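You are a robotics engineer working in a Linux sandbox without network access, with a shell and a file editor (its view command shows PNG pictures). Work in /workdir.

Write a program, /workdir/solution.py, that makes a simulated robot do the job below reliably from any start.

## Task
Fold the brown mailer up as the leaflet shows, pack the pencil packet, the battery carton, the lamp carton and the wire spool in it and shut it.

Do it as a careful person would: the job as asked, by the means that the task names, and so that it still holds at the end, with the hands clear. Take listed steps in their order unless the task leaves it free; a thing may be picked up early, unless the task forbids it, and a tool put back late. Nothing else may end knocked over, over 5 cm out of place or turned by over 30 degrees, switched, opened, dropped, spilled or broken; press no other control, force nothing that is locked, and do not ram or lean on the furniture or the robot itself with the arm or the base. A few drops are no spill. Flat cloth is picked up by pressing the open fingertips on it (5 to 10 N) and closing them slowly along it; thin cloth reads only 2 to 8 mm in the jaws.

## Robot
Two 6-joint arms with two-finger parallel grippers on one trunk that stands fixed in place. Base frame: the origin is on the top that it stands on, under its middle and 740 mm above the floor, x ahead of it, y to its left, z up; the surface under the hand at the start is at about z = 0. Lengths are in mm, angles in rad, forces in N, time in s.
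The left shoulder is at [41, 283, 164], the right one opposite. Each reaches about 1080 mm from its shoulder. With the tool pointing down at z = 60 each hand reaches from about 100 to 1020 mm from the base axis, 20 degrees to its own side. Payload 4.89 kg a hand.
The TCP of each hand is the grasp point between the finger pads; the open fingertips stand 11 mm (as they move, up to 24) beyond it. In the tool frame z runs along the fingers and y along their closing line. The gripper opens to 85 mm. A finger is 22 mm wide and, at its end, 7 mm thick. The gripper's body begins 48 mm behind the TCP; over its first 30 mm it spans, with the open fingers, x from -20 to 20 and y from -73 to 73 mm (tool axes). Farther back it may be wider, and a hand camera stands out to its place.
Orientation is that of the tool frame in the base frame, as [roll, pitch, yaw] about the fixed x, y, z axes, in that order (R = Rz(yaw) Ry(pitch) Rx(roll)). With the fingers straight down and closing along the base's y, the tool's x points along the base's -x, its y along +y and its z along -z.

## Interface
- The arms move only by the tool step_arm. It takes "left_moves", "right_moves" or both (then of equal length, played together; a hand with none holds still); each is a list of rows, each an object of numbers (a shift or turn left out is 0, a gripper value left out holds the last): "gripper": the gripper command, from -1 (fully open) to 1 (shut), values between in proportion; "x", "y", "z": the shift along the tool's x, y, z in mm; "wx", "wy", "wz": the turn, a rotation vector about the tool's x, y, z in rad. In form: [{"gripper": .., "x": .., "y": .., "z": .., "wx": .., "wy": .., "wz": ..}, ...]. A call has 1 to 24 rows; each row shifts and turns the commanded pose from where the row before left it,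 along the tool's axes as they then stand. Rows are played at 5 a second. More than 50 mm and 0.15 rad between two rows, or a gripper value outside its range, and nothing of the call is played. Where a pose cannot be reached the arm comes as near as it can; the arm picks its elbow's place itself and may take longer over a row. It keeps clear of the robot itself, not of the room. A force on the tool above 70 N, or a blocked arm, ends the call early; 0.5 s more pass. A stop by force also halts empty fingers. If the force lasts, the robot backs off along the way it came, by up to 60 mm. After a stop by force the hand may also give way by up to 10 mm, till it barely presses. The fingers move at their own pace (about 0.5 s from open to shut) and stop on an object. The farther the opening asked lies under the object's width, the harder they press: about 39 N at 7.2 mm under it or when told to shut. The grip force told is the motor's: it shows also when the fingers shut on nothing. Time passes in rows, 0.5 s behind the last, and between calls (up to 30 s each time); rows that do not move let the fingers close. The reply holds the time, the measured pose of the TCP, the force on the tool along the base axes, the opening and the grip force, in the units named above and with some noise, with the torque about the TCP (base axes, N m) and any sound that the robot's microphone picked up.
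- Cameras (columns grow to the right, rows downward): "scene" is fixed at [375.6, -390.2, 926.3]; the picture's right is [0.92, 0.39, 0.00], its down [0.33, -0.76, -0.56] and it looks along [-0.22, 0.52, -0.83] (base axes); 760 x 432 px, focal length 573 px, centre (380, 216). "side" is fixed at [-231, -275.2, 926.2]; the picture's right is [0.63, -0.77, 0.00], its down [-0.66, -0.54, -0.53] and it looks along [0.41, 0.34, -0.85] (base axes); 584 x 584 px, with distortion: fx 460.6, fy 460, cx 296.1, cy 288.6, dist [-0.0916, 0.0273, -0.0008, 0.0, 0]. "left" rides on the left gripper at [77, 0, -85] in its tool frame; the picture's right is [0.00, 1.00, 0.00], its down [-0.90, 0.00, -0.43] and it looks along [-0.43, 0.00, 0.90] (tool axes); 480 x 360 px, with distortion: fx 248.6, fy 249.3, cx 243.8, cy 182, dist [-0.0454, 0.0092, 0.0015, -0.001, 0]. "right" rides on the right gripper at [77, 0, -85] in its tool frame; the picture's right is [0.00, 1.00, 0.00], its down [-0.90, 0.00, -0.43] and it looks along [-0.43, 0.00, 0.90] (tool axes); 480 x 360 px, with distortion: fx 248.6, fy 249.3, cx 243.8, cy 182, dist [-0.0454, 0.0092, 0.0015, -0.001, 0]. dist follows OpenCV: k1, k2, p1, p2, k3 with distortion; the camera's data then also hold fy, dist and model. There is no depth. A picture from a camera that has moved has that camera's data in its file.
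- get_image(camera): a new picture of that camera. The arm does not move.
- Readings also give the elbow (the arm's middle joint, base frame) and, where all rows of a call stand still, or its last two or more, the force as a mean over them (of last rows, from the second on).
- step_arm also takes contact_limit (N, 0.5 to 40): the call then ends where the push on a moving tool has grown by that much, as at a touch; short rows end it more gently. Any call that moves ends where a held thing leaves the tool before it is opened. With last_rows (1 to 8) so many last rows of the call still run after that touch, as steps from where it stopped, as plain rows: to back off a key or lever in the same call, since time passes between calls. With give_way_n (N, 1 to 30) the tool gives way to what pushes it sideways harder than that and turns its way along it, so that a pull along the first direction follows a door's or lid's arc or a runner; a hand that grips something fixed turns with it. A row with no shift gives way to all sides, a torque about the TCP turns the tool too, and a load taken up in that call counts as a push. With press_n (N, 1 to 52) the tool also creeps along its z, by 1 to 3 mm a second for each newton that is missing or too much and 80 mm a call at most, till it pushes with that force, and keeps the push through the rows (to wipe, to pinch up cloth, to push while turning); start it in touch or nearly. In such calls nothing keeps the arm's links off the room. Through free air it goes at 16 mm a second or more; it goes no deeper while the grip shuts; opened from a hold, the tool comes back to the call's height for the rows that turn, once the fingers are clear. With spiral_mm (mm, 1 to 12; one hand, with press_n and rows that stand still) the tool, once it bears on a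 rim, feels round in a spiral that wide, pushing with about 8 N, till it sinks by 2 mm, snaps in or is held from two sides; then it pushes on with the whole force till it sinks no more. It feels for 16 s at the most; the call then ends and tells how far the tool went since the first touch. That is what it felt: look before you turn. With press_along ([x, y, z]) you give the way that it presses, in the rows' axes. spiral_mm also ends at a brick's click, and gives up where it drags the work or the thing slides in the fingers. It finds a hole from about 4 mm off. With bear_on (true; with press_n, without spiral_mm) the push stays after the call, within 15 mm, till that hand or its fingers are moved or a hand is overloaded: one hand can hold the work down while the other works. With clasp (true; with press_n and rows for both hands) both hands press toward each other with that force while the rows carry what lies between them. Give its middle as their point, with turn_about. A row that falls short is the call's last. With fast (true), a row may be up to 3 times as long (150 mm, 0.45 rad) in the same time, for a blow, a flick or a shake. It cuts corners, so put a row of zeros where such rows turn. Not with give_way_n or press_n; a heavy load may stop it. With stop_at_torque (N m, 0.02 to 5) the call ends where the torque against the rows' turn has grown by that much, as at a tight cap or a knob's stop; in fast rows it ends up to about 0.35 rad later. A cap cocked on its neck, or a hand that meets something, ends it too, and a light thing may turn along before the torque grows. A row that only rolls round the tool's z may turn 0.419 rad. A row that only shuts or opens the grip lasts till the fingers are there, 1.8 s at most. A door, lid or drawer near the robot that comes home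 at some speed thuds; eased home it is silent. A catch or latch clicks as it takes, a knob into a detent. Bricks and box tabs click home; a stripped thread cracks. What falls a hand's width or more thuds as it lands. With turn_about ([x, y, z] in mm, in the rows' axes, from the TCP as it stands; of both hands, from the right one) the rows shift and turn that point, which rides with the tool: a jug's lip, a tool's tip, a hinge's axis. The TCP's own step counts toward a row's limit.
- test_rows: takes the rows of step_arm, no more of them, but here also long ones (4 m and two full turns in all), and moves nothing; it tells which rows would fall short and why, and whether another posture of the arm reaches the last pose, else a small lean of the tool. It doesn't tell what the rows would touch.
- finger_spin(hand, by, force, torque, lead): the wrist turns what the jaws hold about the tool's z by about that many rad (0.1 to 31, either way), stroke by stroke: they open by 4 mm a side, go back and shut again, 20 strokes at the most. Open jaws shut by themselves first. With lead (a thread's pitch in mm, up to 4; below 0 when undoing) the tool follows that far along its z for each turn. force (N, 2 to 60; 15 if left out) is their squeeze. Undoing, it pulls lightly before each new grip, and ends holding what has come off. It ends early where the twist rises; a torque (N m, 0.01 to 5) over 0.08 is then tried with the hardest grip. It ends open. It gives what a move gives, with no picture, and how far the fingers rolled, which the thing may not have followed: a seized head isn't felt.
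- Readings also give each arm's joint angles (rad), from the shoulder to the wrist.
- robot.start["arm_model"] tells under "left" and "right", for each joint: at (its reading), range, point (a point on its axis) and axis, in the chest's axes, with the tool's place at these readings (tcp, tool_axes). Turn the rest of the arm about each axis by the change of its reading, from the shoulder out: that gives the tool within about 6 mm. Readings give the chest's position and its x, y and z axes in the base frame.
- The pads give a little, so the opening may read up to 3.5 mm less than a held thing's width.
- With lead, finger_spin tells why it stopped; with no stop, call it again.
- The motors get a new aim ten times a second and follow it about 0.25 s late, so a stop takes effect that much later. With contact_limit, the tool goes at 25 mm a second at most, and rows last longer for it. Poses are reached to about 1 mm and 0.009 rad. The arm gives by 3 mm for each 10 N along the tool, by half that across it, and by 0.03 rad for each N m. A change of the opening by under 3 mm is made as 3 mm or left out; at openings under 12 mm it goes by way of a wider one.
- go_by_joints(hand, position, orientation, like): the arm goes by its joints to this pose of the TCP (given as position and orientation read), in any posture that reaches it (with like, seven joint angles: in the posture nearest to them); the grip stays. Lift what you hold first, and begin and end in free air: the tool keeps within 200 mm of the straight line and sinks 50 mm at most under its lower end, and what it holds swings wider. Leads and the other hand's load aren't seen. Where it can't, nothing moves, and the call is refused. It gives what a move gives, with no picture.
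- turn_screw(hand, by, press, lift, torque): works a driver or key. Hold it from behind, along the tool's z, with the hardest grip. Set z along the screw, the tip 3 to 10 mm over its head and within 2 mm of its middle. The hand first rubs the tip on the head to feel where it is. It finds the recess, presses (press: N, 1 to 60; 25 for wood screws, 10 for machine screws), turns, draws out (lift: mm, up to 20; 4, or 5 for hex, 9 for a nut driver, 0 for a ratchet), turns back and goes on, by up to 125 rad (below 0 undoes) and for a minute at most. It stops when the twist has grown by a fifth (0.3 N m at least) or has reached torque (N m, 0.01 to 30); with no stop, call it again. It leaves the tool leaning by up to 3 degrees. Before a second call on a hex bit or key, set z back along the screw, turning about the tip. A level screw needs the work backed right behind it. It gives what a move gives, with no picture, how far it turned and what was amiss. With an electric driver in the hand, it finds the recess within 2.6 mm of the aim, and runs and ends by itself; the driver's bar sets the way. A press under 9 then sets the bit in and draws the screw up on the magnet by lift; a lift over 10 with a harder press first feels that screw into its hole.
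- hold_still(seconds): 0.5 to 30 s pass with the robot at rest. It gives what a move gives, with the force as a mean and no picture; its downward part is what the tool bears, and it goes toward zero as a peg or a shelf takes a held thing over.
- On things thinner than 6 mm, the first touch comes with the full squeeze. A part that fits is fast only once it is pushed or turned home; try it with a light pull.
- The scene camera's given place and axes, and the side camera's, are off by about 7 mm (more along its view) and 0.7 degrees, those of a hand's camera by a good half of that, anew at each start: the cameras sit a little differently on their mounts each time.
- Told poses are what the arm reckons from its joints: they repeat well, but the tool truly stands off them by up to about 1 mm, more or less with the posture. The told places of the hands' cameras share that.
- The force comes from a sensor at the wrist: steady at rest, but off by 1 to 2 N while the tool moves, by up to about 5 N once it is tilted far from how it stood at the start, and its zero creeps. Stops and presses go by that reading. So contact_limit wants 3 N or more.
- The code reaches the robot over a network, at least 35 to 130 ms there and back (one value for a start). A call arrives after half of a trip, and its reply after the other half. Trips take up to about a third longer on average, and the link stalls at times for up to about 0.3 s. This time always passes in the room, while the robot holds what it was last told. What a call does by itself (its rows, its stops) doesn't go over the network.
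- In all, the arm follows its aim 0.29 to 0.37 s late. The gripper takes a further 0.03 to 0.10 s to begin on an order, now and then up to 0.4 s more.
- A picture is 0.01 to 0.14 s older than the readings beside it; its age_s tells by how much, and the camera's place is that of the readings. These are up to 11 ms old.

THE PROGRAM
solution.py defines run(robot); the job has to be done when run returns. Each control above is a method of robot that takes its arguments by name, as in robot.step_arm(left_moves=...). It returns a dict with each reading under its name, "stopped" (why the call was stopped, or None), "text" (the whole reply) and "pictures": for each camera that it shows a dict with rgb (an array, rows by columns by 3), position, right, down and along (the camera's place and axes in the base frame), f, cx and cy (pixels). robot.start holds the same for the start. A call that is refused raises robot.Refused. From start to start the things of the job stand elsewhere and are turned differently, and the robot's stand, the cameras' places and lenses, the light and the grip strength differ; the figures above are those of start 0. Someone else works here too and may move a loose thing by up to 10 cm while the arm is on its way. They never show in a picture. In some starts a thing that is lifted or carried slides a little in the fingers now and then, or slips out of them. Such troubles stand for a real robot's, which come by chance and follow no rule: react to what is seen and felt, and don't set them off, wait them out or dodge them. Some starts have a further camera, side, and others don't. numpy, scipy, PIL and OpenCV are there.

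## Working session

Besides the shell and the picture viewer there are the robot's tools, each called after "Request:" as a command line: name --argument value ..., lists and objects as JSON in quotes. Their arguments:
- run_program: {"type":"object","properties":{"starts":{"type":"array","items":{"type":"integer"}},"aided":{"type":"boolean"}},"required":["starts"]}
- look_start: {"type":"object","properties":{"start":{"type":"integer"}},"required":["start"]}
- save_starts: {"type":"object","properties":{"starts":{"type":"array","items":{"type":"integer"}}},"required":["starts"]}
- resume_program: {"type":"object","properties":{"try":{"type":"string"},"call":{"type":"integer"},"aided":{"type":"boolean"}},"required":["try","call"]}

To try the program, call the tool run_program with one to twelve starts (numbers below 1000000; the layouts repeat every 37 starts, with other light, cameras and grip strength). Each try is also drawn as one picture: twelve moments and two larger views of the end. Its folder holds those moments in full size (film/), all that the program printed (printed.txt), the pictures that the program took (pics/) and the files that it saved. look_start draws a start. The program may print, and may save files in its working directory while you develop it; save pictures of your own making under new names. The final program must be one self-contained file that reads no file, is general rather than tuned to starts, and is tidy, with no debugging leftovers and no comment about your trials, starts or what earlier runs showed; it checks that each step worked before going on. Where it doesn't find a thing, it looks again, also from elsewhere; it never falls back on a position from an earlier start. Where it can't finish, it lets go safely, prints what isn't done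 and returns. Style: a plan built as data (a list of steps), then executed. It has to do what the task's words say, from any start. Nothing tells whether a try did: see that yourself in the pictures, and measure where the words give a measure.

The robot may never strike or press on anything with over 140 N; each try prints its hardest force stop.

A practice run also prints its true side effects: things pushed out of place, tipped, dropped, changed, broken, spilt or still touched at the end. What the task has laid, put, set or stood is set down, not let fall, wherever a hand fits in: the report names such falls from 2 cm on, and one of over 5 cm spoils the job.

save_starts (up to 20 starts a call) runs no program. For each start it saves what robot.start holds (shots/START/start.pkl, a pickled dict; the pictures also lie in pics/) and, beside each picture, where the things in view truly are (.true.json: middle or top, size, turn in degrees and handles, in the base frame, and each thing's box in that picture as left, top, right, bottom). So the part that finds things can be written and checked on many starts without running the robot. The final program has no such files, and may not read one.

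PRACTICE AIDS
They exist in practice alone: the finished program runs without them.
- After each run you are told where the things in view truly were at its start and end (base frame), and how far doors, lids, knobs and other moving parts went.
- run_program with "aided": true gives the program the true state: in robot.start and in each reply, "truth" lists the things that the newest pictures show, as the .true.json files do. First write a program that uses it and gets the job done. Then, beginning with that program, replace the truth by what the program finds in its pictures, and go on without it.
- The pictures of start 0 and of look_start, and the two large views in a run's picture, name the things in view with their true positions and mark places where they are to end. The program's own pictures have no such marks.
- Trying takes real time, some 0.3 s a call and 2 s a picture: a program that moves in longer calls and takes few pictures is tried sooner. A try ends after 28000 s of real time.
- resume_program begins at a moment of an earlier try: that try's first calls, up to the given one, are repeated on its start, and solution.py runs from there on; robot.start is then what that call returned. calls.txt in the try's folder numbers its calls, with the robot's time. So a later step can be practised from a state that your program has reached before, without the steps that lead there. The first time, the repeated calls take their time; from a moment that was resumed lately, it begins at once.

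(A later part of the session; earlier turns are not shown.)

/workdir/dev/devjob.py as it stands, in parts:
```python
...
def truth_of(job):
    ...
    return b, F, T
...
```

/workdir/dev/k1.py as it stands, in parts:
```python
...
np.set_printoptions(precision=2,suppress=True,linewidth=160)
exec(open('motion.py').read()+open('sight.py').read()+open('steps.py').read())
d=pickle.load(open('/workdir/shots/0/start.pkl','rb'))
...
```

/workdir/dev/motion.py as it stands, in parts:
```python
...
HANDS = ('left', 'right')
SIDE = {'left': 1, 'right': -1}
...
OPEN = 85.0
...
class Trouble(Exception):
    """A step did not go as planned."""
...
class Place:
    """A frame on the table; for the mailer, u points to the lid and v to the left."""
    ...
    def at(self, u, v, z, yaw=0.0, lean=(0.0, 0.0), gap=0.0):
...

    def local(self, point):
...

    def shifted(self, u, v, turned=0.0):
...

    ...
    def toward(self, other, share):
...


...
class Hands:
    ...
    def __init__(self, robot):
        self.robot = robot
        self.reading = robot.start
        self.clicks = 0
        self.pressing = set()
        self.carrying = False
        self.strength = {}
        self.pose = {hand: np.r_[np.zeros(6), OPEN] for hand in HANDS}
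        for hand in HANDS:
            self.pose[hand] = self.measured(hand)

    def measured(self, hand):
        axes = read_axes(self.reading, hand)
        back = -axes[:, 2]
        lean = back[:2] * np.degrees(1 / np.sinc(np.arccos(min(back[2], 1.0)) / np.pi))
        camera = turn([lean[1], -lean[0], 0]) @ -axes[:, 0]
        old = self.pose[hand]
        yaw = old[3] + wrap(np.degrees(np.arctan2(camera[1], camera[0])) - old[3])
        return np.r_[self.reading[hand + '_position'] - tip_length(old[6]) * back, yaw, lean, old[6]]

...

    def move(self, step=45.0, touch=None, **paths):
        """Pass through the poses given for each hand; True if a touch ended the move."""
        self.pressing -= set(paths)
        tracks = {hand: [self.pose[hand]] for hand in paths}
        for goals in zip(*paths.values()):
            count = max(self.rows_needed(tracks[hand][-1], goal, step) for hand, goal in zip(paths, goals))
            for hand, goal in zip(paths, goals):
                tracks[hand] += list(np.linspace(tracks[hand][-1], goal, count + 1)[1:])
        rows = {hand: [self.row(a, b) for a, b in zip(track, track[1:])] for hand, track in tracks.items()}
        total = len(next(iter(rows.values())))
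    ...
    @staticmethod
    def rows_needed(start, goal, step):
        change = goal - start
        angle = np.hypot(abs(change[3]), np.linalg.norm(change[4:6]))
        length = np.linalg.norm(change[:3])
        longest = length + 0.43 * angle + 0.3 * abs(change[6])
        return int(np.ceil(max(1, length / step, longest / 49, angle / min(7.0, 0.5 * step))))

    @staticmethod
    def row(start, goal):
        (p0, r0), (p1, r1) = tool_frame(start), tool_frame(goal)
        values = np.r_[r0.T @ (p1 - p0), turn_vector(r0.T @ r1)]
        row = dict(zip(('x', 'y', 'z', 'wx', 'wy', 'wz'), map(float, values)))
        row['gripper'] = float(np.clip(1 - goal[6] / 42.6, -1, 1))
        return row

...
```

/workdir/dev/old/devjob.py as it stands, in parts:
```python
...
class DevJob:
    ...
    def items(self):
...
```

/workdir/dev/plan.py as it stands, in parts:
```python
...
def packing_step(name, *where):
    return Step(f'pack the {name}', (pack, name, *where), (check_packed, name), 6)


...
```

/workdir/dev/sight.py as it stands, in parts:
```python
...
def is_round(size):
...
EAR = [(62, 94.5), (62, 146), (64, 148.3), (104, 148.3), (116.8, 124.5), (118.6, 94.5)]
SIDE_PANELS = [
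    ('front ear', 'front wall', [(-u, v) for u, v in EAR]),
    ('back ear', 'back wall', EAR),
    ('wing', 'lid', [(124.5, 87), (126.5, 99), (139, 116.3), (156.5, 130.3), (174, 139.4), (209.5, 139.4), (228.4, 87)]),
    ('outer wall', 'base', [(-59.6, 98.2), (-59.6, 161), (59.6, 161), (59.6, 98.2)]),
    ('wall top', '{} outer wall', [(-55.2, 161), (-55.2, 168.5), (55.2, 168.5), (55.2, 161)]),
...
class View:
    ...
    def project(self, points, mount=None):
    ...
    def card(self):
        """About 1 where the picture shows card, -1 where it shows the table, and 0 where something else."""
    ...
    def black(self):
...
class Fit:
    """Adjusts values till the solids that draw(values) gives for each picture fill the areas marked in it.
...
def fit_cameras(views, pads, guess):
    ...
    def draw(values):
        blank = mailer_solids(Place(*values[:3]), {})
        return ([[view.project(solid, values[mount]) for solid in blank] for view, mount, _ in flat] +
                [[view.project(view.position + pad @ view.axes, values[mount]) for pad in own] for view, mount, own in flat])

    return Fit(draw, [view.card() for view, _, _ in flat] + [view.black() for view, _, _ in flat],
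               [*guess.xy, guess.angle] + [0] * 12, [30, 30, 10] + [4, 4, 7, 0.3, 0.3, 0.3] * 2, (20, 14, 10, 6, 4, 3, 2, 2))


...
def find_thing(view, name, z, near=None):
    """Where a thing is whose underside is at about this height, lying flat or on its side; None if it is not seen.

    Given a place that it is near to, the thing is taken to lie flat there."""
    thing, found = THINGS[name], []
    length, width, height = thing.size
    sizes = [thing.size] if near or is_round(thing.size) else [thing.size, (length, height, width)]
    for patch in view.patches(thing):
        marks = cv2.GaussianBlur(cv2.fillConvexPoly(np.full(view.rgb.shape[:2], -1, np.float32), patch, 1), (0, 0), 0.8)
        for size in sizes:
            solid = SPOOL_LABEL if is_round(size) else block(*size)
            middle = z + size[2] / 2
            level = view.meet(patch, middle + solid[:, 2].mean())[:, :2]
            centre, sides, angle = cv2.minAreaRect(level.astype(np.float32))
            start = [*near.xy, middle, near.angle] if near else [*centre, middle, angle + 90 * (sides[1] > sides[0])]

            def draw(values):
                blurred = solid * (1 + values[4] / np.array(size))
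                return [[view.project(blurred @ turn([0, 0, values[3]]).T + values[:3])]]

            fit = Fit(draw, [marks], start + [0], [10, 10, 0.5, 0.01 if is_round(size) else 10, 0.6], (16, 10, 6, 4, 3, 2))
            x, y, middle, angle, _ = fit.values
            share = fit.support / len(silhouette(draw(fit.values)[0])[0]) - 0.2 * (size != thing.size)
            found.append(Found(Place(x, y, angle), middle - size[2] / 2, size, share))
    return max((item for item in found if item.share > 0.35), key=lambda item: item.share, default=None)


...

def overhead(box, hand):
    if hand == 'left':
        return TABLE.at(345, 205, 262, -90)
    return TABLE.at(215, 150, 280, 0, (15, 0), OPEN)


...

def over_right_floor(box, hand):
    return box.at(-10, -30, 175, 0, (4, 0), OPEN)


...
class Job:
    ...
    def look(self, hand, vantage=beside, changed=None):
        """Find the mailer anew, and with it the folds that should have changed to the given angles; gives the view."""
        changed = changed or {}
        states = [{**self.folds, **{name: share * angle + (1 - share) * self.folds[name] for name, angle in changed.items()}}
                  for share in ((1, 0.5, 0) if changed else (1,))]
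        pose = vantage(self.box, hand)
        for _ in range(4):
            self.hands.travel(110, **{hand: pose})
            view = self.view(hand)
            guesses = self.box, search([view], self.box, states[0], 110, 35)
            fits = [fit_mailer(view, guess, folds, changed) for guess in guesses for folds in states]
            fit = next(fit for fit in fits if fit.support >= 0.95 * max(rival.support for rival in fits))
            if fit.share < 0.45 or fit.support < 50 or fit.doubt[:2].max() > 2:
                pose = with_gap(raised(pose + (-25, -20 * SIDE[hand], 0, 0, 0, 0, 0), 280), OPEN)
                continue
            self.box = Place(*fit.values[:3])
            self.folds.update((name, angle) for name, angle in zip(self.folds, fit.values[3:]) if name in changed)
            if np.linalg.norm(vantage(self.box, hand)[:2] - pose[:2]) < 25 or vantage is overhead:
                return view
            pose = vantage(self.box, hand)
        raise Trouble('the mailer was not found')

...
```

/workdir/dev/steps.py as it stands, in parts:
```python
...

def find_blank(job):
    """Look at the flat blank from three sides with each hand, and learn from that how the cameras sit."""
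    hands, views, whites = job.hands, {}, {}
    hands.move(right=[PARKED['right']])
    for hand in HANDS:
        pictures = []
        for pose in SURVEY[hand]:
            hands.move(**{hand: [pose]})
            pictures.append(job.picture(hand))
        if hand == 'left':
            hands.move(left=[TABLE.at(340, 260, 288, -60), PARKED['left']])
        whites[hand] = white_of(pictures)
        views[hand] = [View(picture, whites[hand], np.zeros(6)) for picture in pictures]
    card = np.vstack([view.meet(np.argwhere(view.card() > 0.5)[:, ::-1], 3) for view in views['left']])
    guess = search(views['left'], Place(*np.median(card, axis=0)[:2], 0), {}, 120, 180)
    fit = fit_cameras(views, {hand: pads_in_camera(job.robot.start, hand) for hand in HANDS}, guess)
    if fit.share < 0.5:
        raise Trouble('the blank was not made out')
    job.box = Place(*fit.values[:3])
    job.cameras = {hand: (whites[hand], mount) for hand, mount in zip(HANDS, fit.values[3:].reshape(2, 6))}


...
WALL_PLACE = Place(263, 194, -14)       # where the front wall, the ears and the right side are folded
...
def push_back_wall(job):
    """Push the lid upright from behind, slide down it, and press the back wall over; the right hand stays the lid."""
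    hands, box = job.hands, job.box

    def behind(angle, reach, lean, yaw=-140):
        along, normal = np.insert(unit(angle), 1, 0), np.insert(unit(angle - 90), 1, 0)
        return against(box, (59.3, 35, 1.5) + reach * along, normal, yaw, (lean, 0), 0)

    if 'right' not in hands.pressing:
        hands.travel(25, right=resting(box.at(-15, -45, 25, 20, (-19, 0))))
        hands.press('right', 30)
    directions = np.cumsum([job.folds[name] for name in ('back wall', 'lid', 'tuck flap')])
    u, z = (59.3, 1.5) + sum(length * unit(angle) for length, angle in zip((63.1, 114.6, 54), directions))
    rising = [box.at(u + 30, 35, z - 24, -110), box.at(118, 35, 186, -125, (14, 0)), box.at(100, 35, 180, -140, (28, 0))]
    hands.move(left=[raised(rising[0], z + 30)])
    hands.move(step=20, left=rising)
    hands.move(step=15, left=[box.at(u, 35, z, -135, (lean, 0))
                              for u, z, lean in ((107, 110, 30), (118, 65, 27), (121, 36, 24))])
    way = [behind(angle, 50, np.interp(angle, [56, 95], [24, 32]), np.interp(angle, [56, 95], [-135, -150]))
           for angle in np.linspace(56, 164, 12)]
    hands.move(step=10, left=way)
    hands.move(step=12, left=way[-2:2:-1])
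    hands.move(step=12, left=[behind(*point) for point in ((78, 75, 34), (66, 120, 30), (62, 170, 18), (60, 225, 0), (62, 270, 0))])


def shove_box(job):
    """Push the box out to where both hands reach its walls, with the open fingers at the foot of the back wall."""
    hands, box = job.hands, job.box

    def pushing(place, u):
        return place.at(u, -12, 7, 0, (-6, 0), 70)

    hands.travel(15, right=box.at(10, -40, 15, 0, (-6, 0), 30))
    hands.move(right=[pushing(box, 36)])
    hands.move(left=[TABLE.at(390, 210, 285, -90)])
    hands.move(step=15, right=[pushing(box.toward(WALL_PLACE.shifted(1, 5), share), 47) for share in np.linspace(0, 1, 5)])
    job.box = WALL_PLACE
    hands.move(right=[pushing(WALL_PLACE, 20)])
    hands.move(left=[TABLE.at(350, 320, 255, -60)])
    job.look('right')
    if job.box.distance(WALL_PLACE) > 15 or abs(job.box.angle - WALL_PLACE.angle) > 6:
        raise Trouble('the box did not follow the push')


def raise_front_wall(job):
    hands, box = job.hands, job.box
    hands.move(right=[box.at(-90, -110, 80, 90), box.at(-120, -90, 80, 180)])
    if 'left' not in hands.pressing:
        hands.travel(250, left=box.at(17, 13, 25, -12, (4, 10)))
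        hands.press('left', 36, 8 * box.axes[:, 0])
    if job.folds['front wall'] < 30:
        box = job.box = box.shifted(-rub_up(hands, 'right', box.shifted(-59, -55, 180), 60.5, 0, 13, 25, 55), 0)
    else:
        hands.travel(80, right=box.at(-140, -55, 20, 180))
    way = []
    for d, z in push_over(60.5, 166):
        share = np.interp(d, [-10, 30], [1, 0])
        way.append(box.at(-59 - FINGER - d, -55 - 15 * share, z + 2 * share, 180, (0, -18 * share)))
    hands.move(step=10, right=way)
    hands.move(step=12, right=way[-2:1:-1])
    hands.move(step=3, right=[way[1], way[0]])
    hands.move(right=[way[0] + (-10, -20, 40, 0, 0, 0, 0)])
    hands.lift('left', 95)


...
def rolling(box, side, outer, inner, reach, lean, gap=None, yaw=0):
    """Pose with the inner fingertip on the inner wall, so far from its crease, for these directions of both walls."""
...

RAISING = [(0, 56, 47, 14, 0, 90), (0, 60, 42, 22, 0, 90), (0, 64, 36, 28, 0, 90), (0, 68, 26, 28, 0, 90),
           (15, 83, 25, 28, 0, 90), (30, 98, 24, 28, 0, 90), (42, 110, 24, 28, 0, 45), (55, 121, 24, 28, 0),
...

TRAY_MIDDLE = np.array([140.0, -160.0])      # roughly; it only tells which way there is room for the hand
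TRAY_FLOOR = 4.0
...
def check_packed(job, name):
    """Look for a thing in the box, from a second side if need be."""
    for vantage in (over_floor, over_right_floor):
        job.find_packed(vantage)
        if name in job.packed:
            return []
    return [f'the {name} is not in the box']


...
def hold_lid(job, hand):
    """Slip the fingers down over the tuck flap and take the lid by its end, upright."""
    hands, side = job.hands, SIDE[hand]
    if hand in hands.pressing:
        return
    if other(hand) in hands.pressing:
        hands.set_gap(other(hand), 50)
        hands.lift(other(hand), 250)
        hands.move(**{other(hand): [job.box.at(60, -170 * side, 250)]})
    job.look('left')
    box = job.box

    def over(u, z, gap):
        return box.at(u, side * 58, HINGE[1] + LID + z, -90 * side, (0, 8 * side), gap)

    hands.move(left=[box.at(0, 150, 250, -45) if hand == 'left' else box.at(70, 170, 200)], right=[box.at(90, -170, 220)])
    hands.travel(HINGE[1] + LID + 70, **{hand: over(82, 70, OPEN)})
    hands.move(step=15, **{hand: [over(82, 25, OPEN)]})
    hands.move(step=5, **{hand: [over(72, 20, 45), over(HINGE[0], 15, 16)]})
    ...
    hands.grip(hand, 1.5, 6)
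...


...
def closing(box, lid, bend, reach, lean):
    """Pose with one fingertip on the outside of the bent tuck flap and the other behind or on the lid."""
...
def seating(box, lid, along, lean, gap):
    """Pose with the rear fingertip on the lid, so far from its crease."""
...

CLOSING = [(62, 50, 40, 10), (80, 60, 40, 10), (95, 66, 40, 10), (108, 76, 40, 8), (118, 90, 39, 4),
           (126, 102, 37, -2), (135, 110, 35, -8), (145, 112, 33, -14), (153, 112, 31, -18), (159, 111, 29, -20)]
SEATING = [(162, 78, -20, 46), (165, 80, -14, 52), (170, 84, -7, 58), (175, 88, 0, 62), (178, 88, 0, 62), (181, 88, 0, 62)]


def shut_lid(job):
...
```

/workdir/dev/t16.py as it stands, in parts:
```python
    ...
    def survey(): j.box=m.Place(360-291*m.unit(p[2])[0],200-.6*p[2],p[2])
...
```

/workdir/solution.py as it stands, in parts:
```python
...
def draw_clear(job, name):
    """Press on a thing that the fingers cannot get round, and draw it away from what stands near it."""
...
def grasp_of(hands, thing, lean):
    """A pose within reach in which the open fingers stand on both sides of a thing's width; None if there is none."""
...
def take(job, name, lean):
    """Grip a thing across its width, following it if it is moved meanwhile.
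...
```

```bash
cd /workdir/dev; python3 - <<'EOF'
def sub(path, pairs):
    s = open(path).read()
    for a, b in pairs:
        assert s.count(a) >= 1, (path, a)
        s = s.replace(a, b)
    open(path, 'w').write(s)

sub('motion.py', [
('''    def measured(self, hand):
''', '''    def measured(self, hand):
        """The pose that the hand's readings give."""
'''),
('''    def rows_needed(start, goal, step):
''', '''    def rows_needed(start, goal, step):
        """How many rows a move takes at so many mm a row, within the limits of a row."""
'''),
('''    def row(start, goal):
''', '''    def row(start, goal):
        """The row of step_arm that leads from one pose to another."""
'''),
('''    def move(self, step=45.0, touch=None, **paths):
        """Pass through the poses given for each hand; True if a touch ended the move."""''',
'''    def move(self, step=45.0, touch=None, **paths):
        """Pass through the poses given for each hand, at step mm a row; True if a touch of that force ended it."""'''),
('''        self.pressing = set()
        self.carrying = False
''', '''        self.pressing = set()       # the hands that hold the mailer
        self.carrying = False
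'''),
])

sub('sight.py', [
("""    ('wing', 'lid', [(124.5, 87), (126.5, 99), (139, 116.3), (156.5, 130.3), (174, 139.4), (209.5, 139.4), (228.4, 87)]),
""", """    ('wing', 'lid', WING),
"""),
("""SIDE_PANELS = [""", """WING = [(124.5, 87), (126.5, 99), (139, 116.3), (156.5, 130.3), (174, 139.4), (209.5, 139.4), (228.4, 87)]
SIDE_PANELS = ["""),
("""        return ([[view.project(solid, values[mount]) for solid in blank] for view, mount, _ in flat] +
                [[view.project(view.position + pad @ view.axes, values[mount]) for pad in own] for view, mount, own in flat])

    return Fit(draw, [view.card() for view, _, _ in flat] + [view.black() for view, _, _ in flat],
               [*guess.xy, guess.angle] + [0] * 12, [30, 30, 10] + [4, 4, 7, 0.3, 0.3, 0.3] * 2, (20, 14, 10, 6, 4, 3, 2, 2))
""", """        cards = [[view.project(solid, values[mount]) for solid in blank] for view, mount, _ in flat]
        fingers = [[view.project(view.position + pad @ view.axes, values[mount]) for pad in own]
                   for view, mount, own in flat]
        return cards + fingers

    marks = [view.card() for view, _, _ in flat] + [view.black() for view, _, _ in flat]
    spread = [30, 30, 10] + [4, 4, 7, 0.3, 0.3, 0.3] * 2
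    return Fit(draw, marks, [*guess.xy, guess.angle] + [0] * 12, spread, (20, 14, 10, 6, 4, 3, 2, 2))
"""),
("""            fit = Fit(draw, [marks], start + [0], [10, 10, 0.5, 0.01 if is_round(size) else 10, 0.6], (16, 10, 6, 4, 3, 2))
""", """            spread = [10, 10, 0.5, 0.01 if is_round(size) else 10, 0.6]
            fit = Fit(draw, [marks], start + [0], spread, (16, 10, 6, 4, 3, 2))
"""),
("""        states = [{**self.folds, **{name: share * angle + (1 - share) * self.folds[name] for name, angle in changed.items()}}
                  for share in ((1, 0.5, 0) if changed else (1,))]
""", """        states = [{name: angle + share * (changed.get(name, angle) - angle) for name, angle in self.folds.items()}
                  for share in ((1, 0.5, 0) if changed else (1,))]
"""),
("""def overhead(box, hand):
""", """# Vantages: each gives the pose from which a hand looks at the mailer.

def overhead(box, hand):
"""),
("""def over_right_floor(box, hand):
    return box.at(-10, -30, 175, 0, (4, 0), OPEN)""", """def across_floor(box, hand):
    return box.at(-10, -SIDE[hand] * 30, 175, 0, (4, 0), OPEN)"""),
])

sub('steps.py', [
("over_right_floor", "across_floor"),
("""    rising = [box.at(u + 30, 35, z - 24, -110), box.at(118, 35, 186, -125, (14, 0)), box.at(100, 35, 180, -140, (28, 0))]
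""", """    rising = [box.at(u + 30, 35, z - 24, -110), box.at(118, 35, 186, -125, (14, 0)),
              box.at(100, 35, 180, -140, (28, 0))]
"""),
("""    hands.move(step=12, left=[behind(*point) for point in ((78, 75, 34), (66, 120, 30), (62, 170, 18), (60, 225, 0), (62, 270, 0))])
""", """    leaving = (78, 75, 34), (66, 120, 30), (62, 170, 18), (60, 225, 0), (62, 270, 0)
    hands.move(step=12, left=[behind(*point) for point in leaving])
"""),
("""    hands.move(step=15, right=[pushing(box.toward(WALL_PLACE.shifted(1, 5), share), 47) for share in np.linspace(0, 1, 5)])
""", """    aim = WALL_PLACE.shifted(1, 5)
    hands.move(step=15, right=[pushing(box.toward(aim, share), 47) for share in np.linspace(0, 1, 5)])
"""),
("""    hands.move(left=[box.at(0, 150, 250, -45) if hand == 'left' else box.at(70, 170, 200)], right=[box.at(90, -170, 220)])
""", """    ready = box.at(0, 150, 250, -45) if hand == 'left' else box.at(70, 170, 200)
    hands.move(left=[ready], right=[box.at(90, -170, 220)])
"""),
("""SEATING = [(162, 78, -20, 46), (165, 80, -14, 52), (170, 84, -7, 58), (175, 88, 0, 62), (178, 88, 0, 62), (181, 88, 0, 62)]
""", """SEATING = [(162, 78, -20, 46), (165, 80, -14, 52), (170, 84, -7, 58), (175, 88, 0, 62), (178, 88, 0, 62),
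           (181, 88, 0, 62)]
"""),
("""CLOSING = [""", """# The way of the hand that shuts the lid, as arguments of closing() and of seating().
CLOSING = ["""),
("""RAISING = [""", """# The way of the hand that folds a side, as arguments of rolling().
RAISING = ["""),
("""def raise_front_wall(job):
""", '''def raise_front_wall(job):
    """Hold the floor down, lift the front wall by its edge and push it well past upright, as it springs back."""
'''),
("TRAY_MIDDLE = np.array([140.0, -160.0])      # roughly; it only tells which way there is room for the hand",
 "ELBOW_ROOM = np.array([140.0, -160.0])      # here the left hand is well clear of the stand and the right arm"),
("TRAY_MIDDLE", "ELBOW_ROOM"),
('''def find_blank(job):
    """Look at the flat blank from three sides with each hand, and learn from that how the cameras sit."""
    hands, views, whites = job.hands, {}, {}
''', '''def survey(job, shift):
    """Look at the flat blank from three sides with each hand, and learn from that how the cameras sit."""
    hands, views, whites = job.hands, {}, {}
'''),
("""            hands.move(**{hand: [pose]})
            pictures.append""", """            hands.move(**{hand: [pose + np.r_[shift, np.zeros(5)]]})
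            pictures.append"""),
("""    if fit.share < 0.5:
        raise Trouble('the blank was not made out')
    job.box = Place(*fit.values[:3])
    job.cameras = {hand: (whites[hand], mount) for hand, mount in zip(HANDS, fit.values[3:].reshape(2, 6))}
""", """    if fit.share >= 0.5:
        job.box = Place(*fit.values[:3])
        job.cameras = {hand: (whites[hand], mount) for hand, mount in zip(HANDS, fit.values[3:].reshape(2, 6))}


def find_blank(job):
    for shift in ((0, 0), (30, -30), (30, 30)):
        survey(job, shift)
        if job.box:
            return
    raise Trouble('the blank was not made out')
"""),
])
sub('plan.py', [("(check_packed, name), 6)", "(check_packed, name), 8)")])
EOF
./mk final; awk 'length>120' ../solution.py; wc ../solution.py; cat > extra.py <<'EOF'
def BEFORE(job):
    sv = survey
    def s2(job, shift):
        sv(job, shift); b = truth_of(job)[0]
        log('survey', shift, np.r_[b.local(job.box.xy), job.box.angle - b.angle], *[m for w, m in job.cameras.values()])
        if shift != (30, 30): job.box = None
    globals()['survey'] = s2
EOF
UNTIL=3 ./mk dev
```

```text
 1533  8885 70443 ../solution.py
```

Request:
run_program --starts '[92]' --aided true

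```text
start 92: the program ran to its end; ended at 179 s after 112 calls; force stops 0; side effects: kit box lid is still touched; picture: runs/111_start92/film.png
truly, at the start (base frame, mm): brown mailer middle [55.0, 196.0, 2.0], turned -116.0 degrees; pencil packet middle [215.0, -165.0, 13.0], turned -87.0 degrees; brown mailer inside top [59.0, 194.0, 3.0], turned -116.0 degrees; battery carton middle [153.0, -153.0, 14.0], turned -95.0 degrees; lamp carton middle [90.0, -175.0, 13.0], turned -84.0 degrees; wire spool middle [25.0, -157.0, 14.0], turned -90.0 degrees; mailer leaflet middle [574.0, 112.0, 133.0], turned -97.0 degrees; calculator middle [620.0, -475.0, 10.0], turned -102.0 degrees; orange t-shirt middle [359.0, -441.0, 39.0], its own corners (two of the hem, then the upper outer ends) [[419.0, -417.0, 5.0], [368.0, -464.0, 5.0], [251.0, -431.0, 5.0], [334.0, -402.0, 5.0]], the middle of its top edge [343.0, -419.0, 80.0], 17% lying open; shirt tub middle [340.0, -455.0, 35.0], turned 0.0 degrees; grey work board middle [555.0, 155.0, 700.0], turned -90.0 degrees; brown mailer tuck flap middle [293.0, 80.0, 2.0], turned to -0.0 degrees (shut 90.0, open 0.0); brown mailer left lid wing middle [265.0, 217.0, 2.0], turned to 0.0 degrees (shut 90.0, open 0.0); brown mailer lid middle [217.0, 118.0, 2.0], turned to -0.0 degrees (shut 90.0, open 0.0)
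truly, at the end (base frame, mm): brown mailer middle [86.0, 209.0, 2.0], turned -114.0 degrees; pencil packet middle [215.0, -165.0, 13.0], turned -87.0 degrees; brown mailer inside top [90.0, 208.0, 3.0], turned -114.0 degrees; battery carton middle [153.0, -153.0, 14.0], turned -95.0 degrees; lamp carton middle [90.0, -175.0, 13.0], turned -84.0 degrees; wire spool middle [25.0, -157.0, 14.0], turned -90.0 degrees; brown mailer lid middle [251.0, 137.0, 1.0], turned to 0.0 degrees (shut 90.0, open 0.0); brown mailer back wall middle [169.0, 173.0, 2.0], turned to -0.0 degrees (shut 90.0, open 0.0); brown mailer tuck flap middle [320.0, 107.0, 23.0], turned to 50.3 degrees (shut 90.0, open 0.0); brown mailer left lid wing middle [296.0, 238.0, 2.0], turned to 0.2 degrees (shut 90.0, open 0.0); brown mailer right lid wing middle [207.0, 36.0, 2.0], turned to 0.3 degrees (shut 90.0, open 0.0); brown mailer left back ear middle [217.0, 285.0, 2.0], turned to 0.2 degrees (shut 90.0, open 0.0); brown mailer right back ear middle [119.0, 63.0, 2.0], turned to 0.2 degrees (shut 90.0, open 0.0); brown mailer left outer wall middle [138.0, 328.0, 2.0], turned to -0.0 degrees (shut 90.0, open 0.0); brown mailer right outer wall middle [34.0, 90.0, 2.0], turned to -0.0 degrees (shut 90.0, open 0.0); brown mailer left wall top middle [152.0, 360.0, 2.0], turned to 0.0 degrees (shut 90.0, open 0.0)
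truly, parts that move: brown mailer tuck flap turns from 90 (shut) to 0 (open) degrees: -0 at the start, -0 to 102.7 on the way, 50.3 at the end; brown mailer left lid wing turns from 90 (shut) to 0 (open) degrees: 0 at the start, 0 to 0.2 on the way, 0.2 at the end; brown mailer lid turns from 90 (shut) to 0 (open) degrees: -0 at the start, -0 to 0.1 on the way, 0 at the end; brown mailer left back ear turns from 90 (shut) to 0 (open) degrees: 0 at the start, 0 to 0.2 on the way, 0.2 at the end; brown mailer right lid wing turns from 90 (shut) to 0 (open) degrees: 0 at the start, 0 to 0.3 on the way, 0.3 at the end; brown mailer left inner wall turns from 90 (shut) to 0 (open) degrees: 0 at the start, 0 to 0 on the way, 0 at the end; brown mailer back wall turns from 90 (shut) to 0 (open) degrees: -0 at the start, -0 to -0 on the way, -0 at the end; brown mailer left outer wall turns from 90 (shut) to 0 (open) degrees: -0 at the start, -0 to -0 on the way, -0 at the end
```

```bash
cd /workdir/dev; cat ../runs/111_start92/log.txt | cut -c1-170
```

```text
S00 ok bring the hands out call 3 t4 F1 
survey (0, 0) [1.5 0.1 0.1] [ 2.1 -0.8  4.4  0.4 -0.5  0.3] [-0.6  3.2  3.2  0.  -0.1 -0.2]
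survey (30, -30) [1.7 0.1 0.1] [ 2.  -0.8  4.2  0.4 -0.4  0.3] [-0.5  3.1  3.3 -0.  -0.1 -0.2]
survey (30, 30) [1.5 0.6 0.1] [ 2.1 -0.7  4.7  0.4 -0.5  0.3] [-0.7  3.2  3.2  0.  -0.  -0.3]
S01 ok find the blank call 69 t115 F2 
   look 73 r overhead (57 196|-26) moved [ 0.5 -0.2 -0.1] err [ 2.   0.4 -0. ] n127/0.70 x2
   look 81 r overhead (90 208|-24) moved [-2.  -8.9  2.1] err [1.9 0.2 0.1] n151/0.73 x2
   look 88 l overhead (90 210|-24) moved [-0.3  1.1  0.1] err [1.6 1.4 0.2] n118/0.72 x2
   look 112 l overhead (88 210|-24) moved [-1.9 -0.3  0.1] err [1.7 1.9 0.2] n122/0.76 x6 tf=50
S02 ok lift the tuck flap call 112 t178 F19  tf=50/50
```

```bash
cd /workdir/dev; mv extra.py old/extra_survey.py; ./mk final; cp ../solution.py old/final_v2.py
```

```text
(no output)
```

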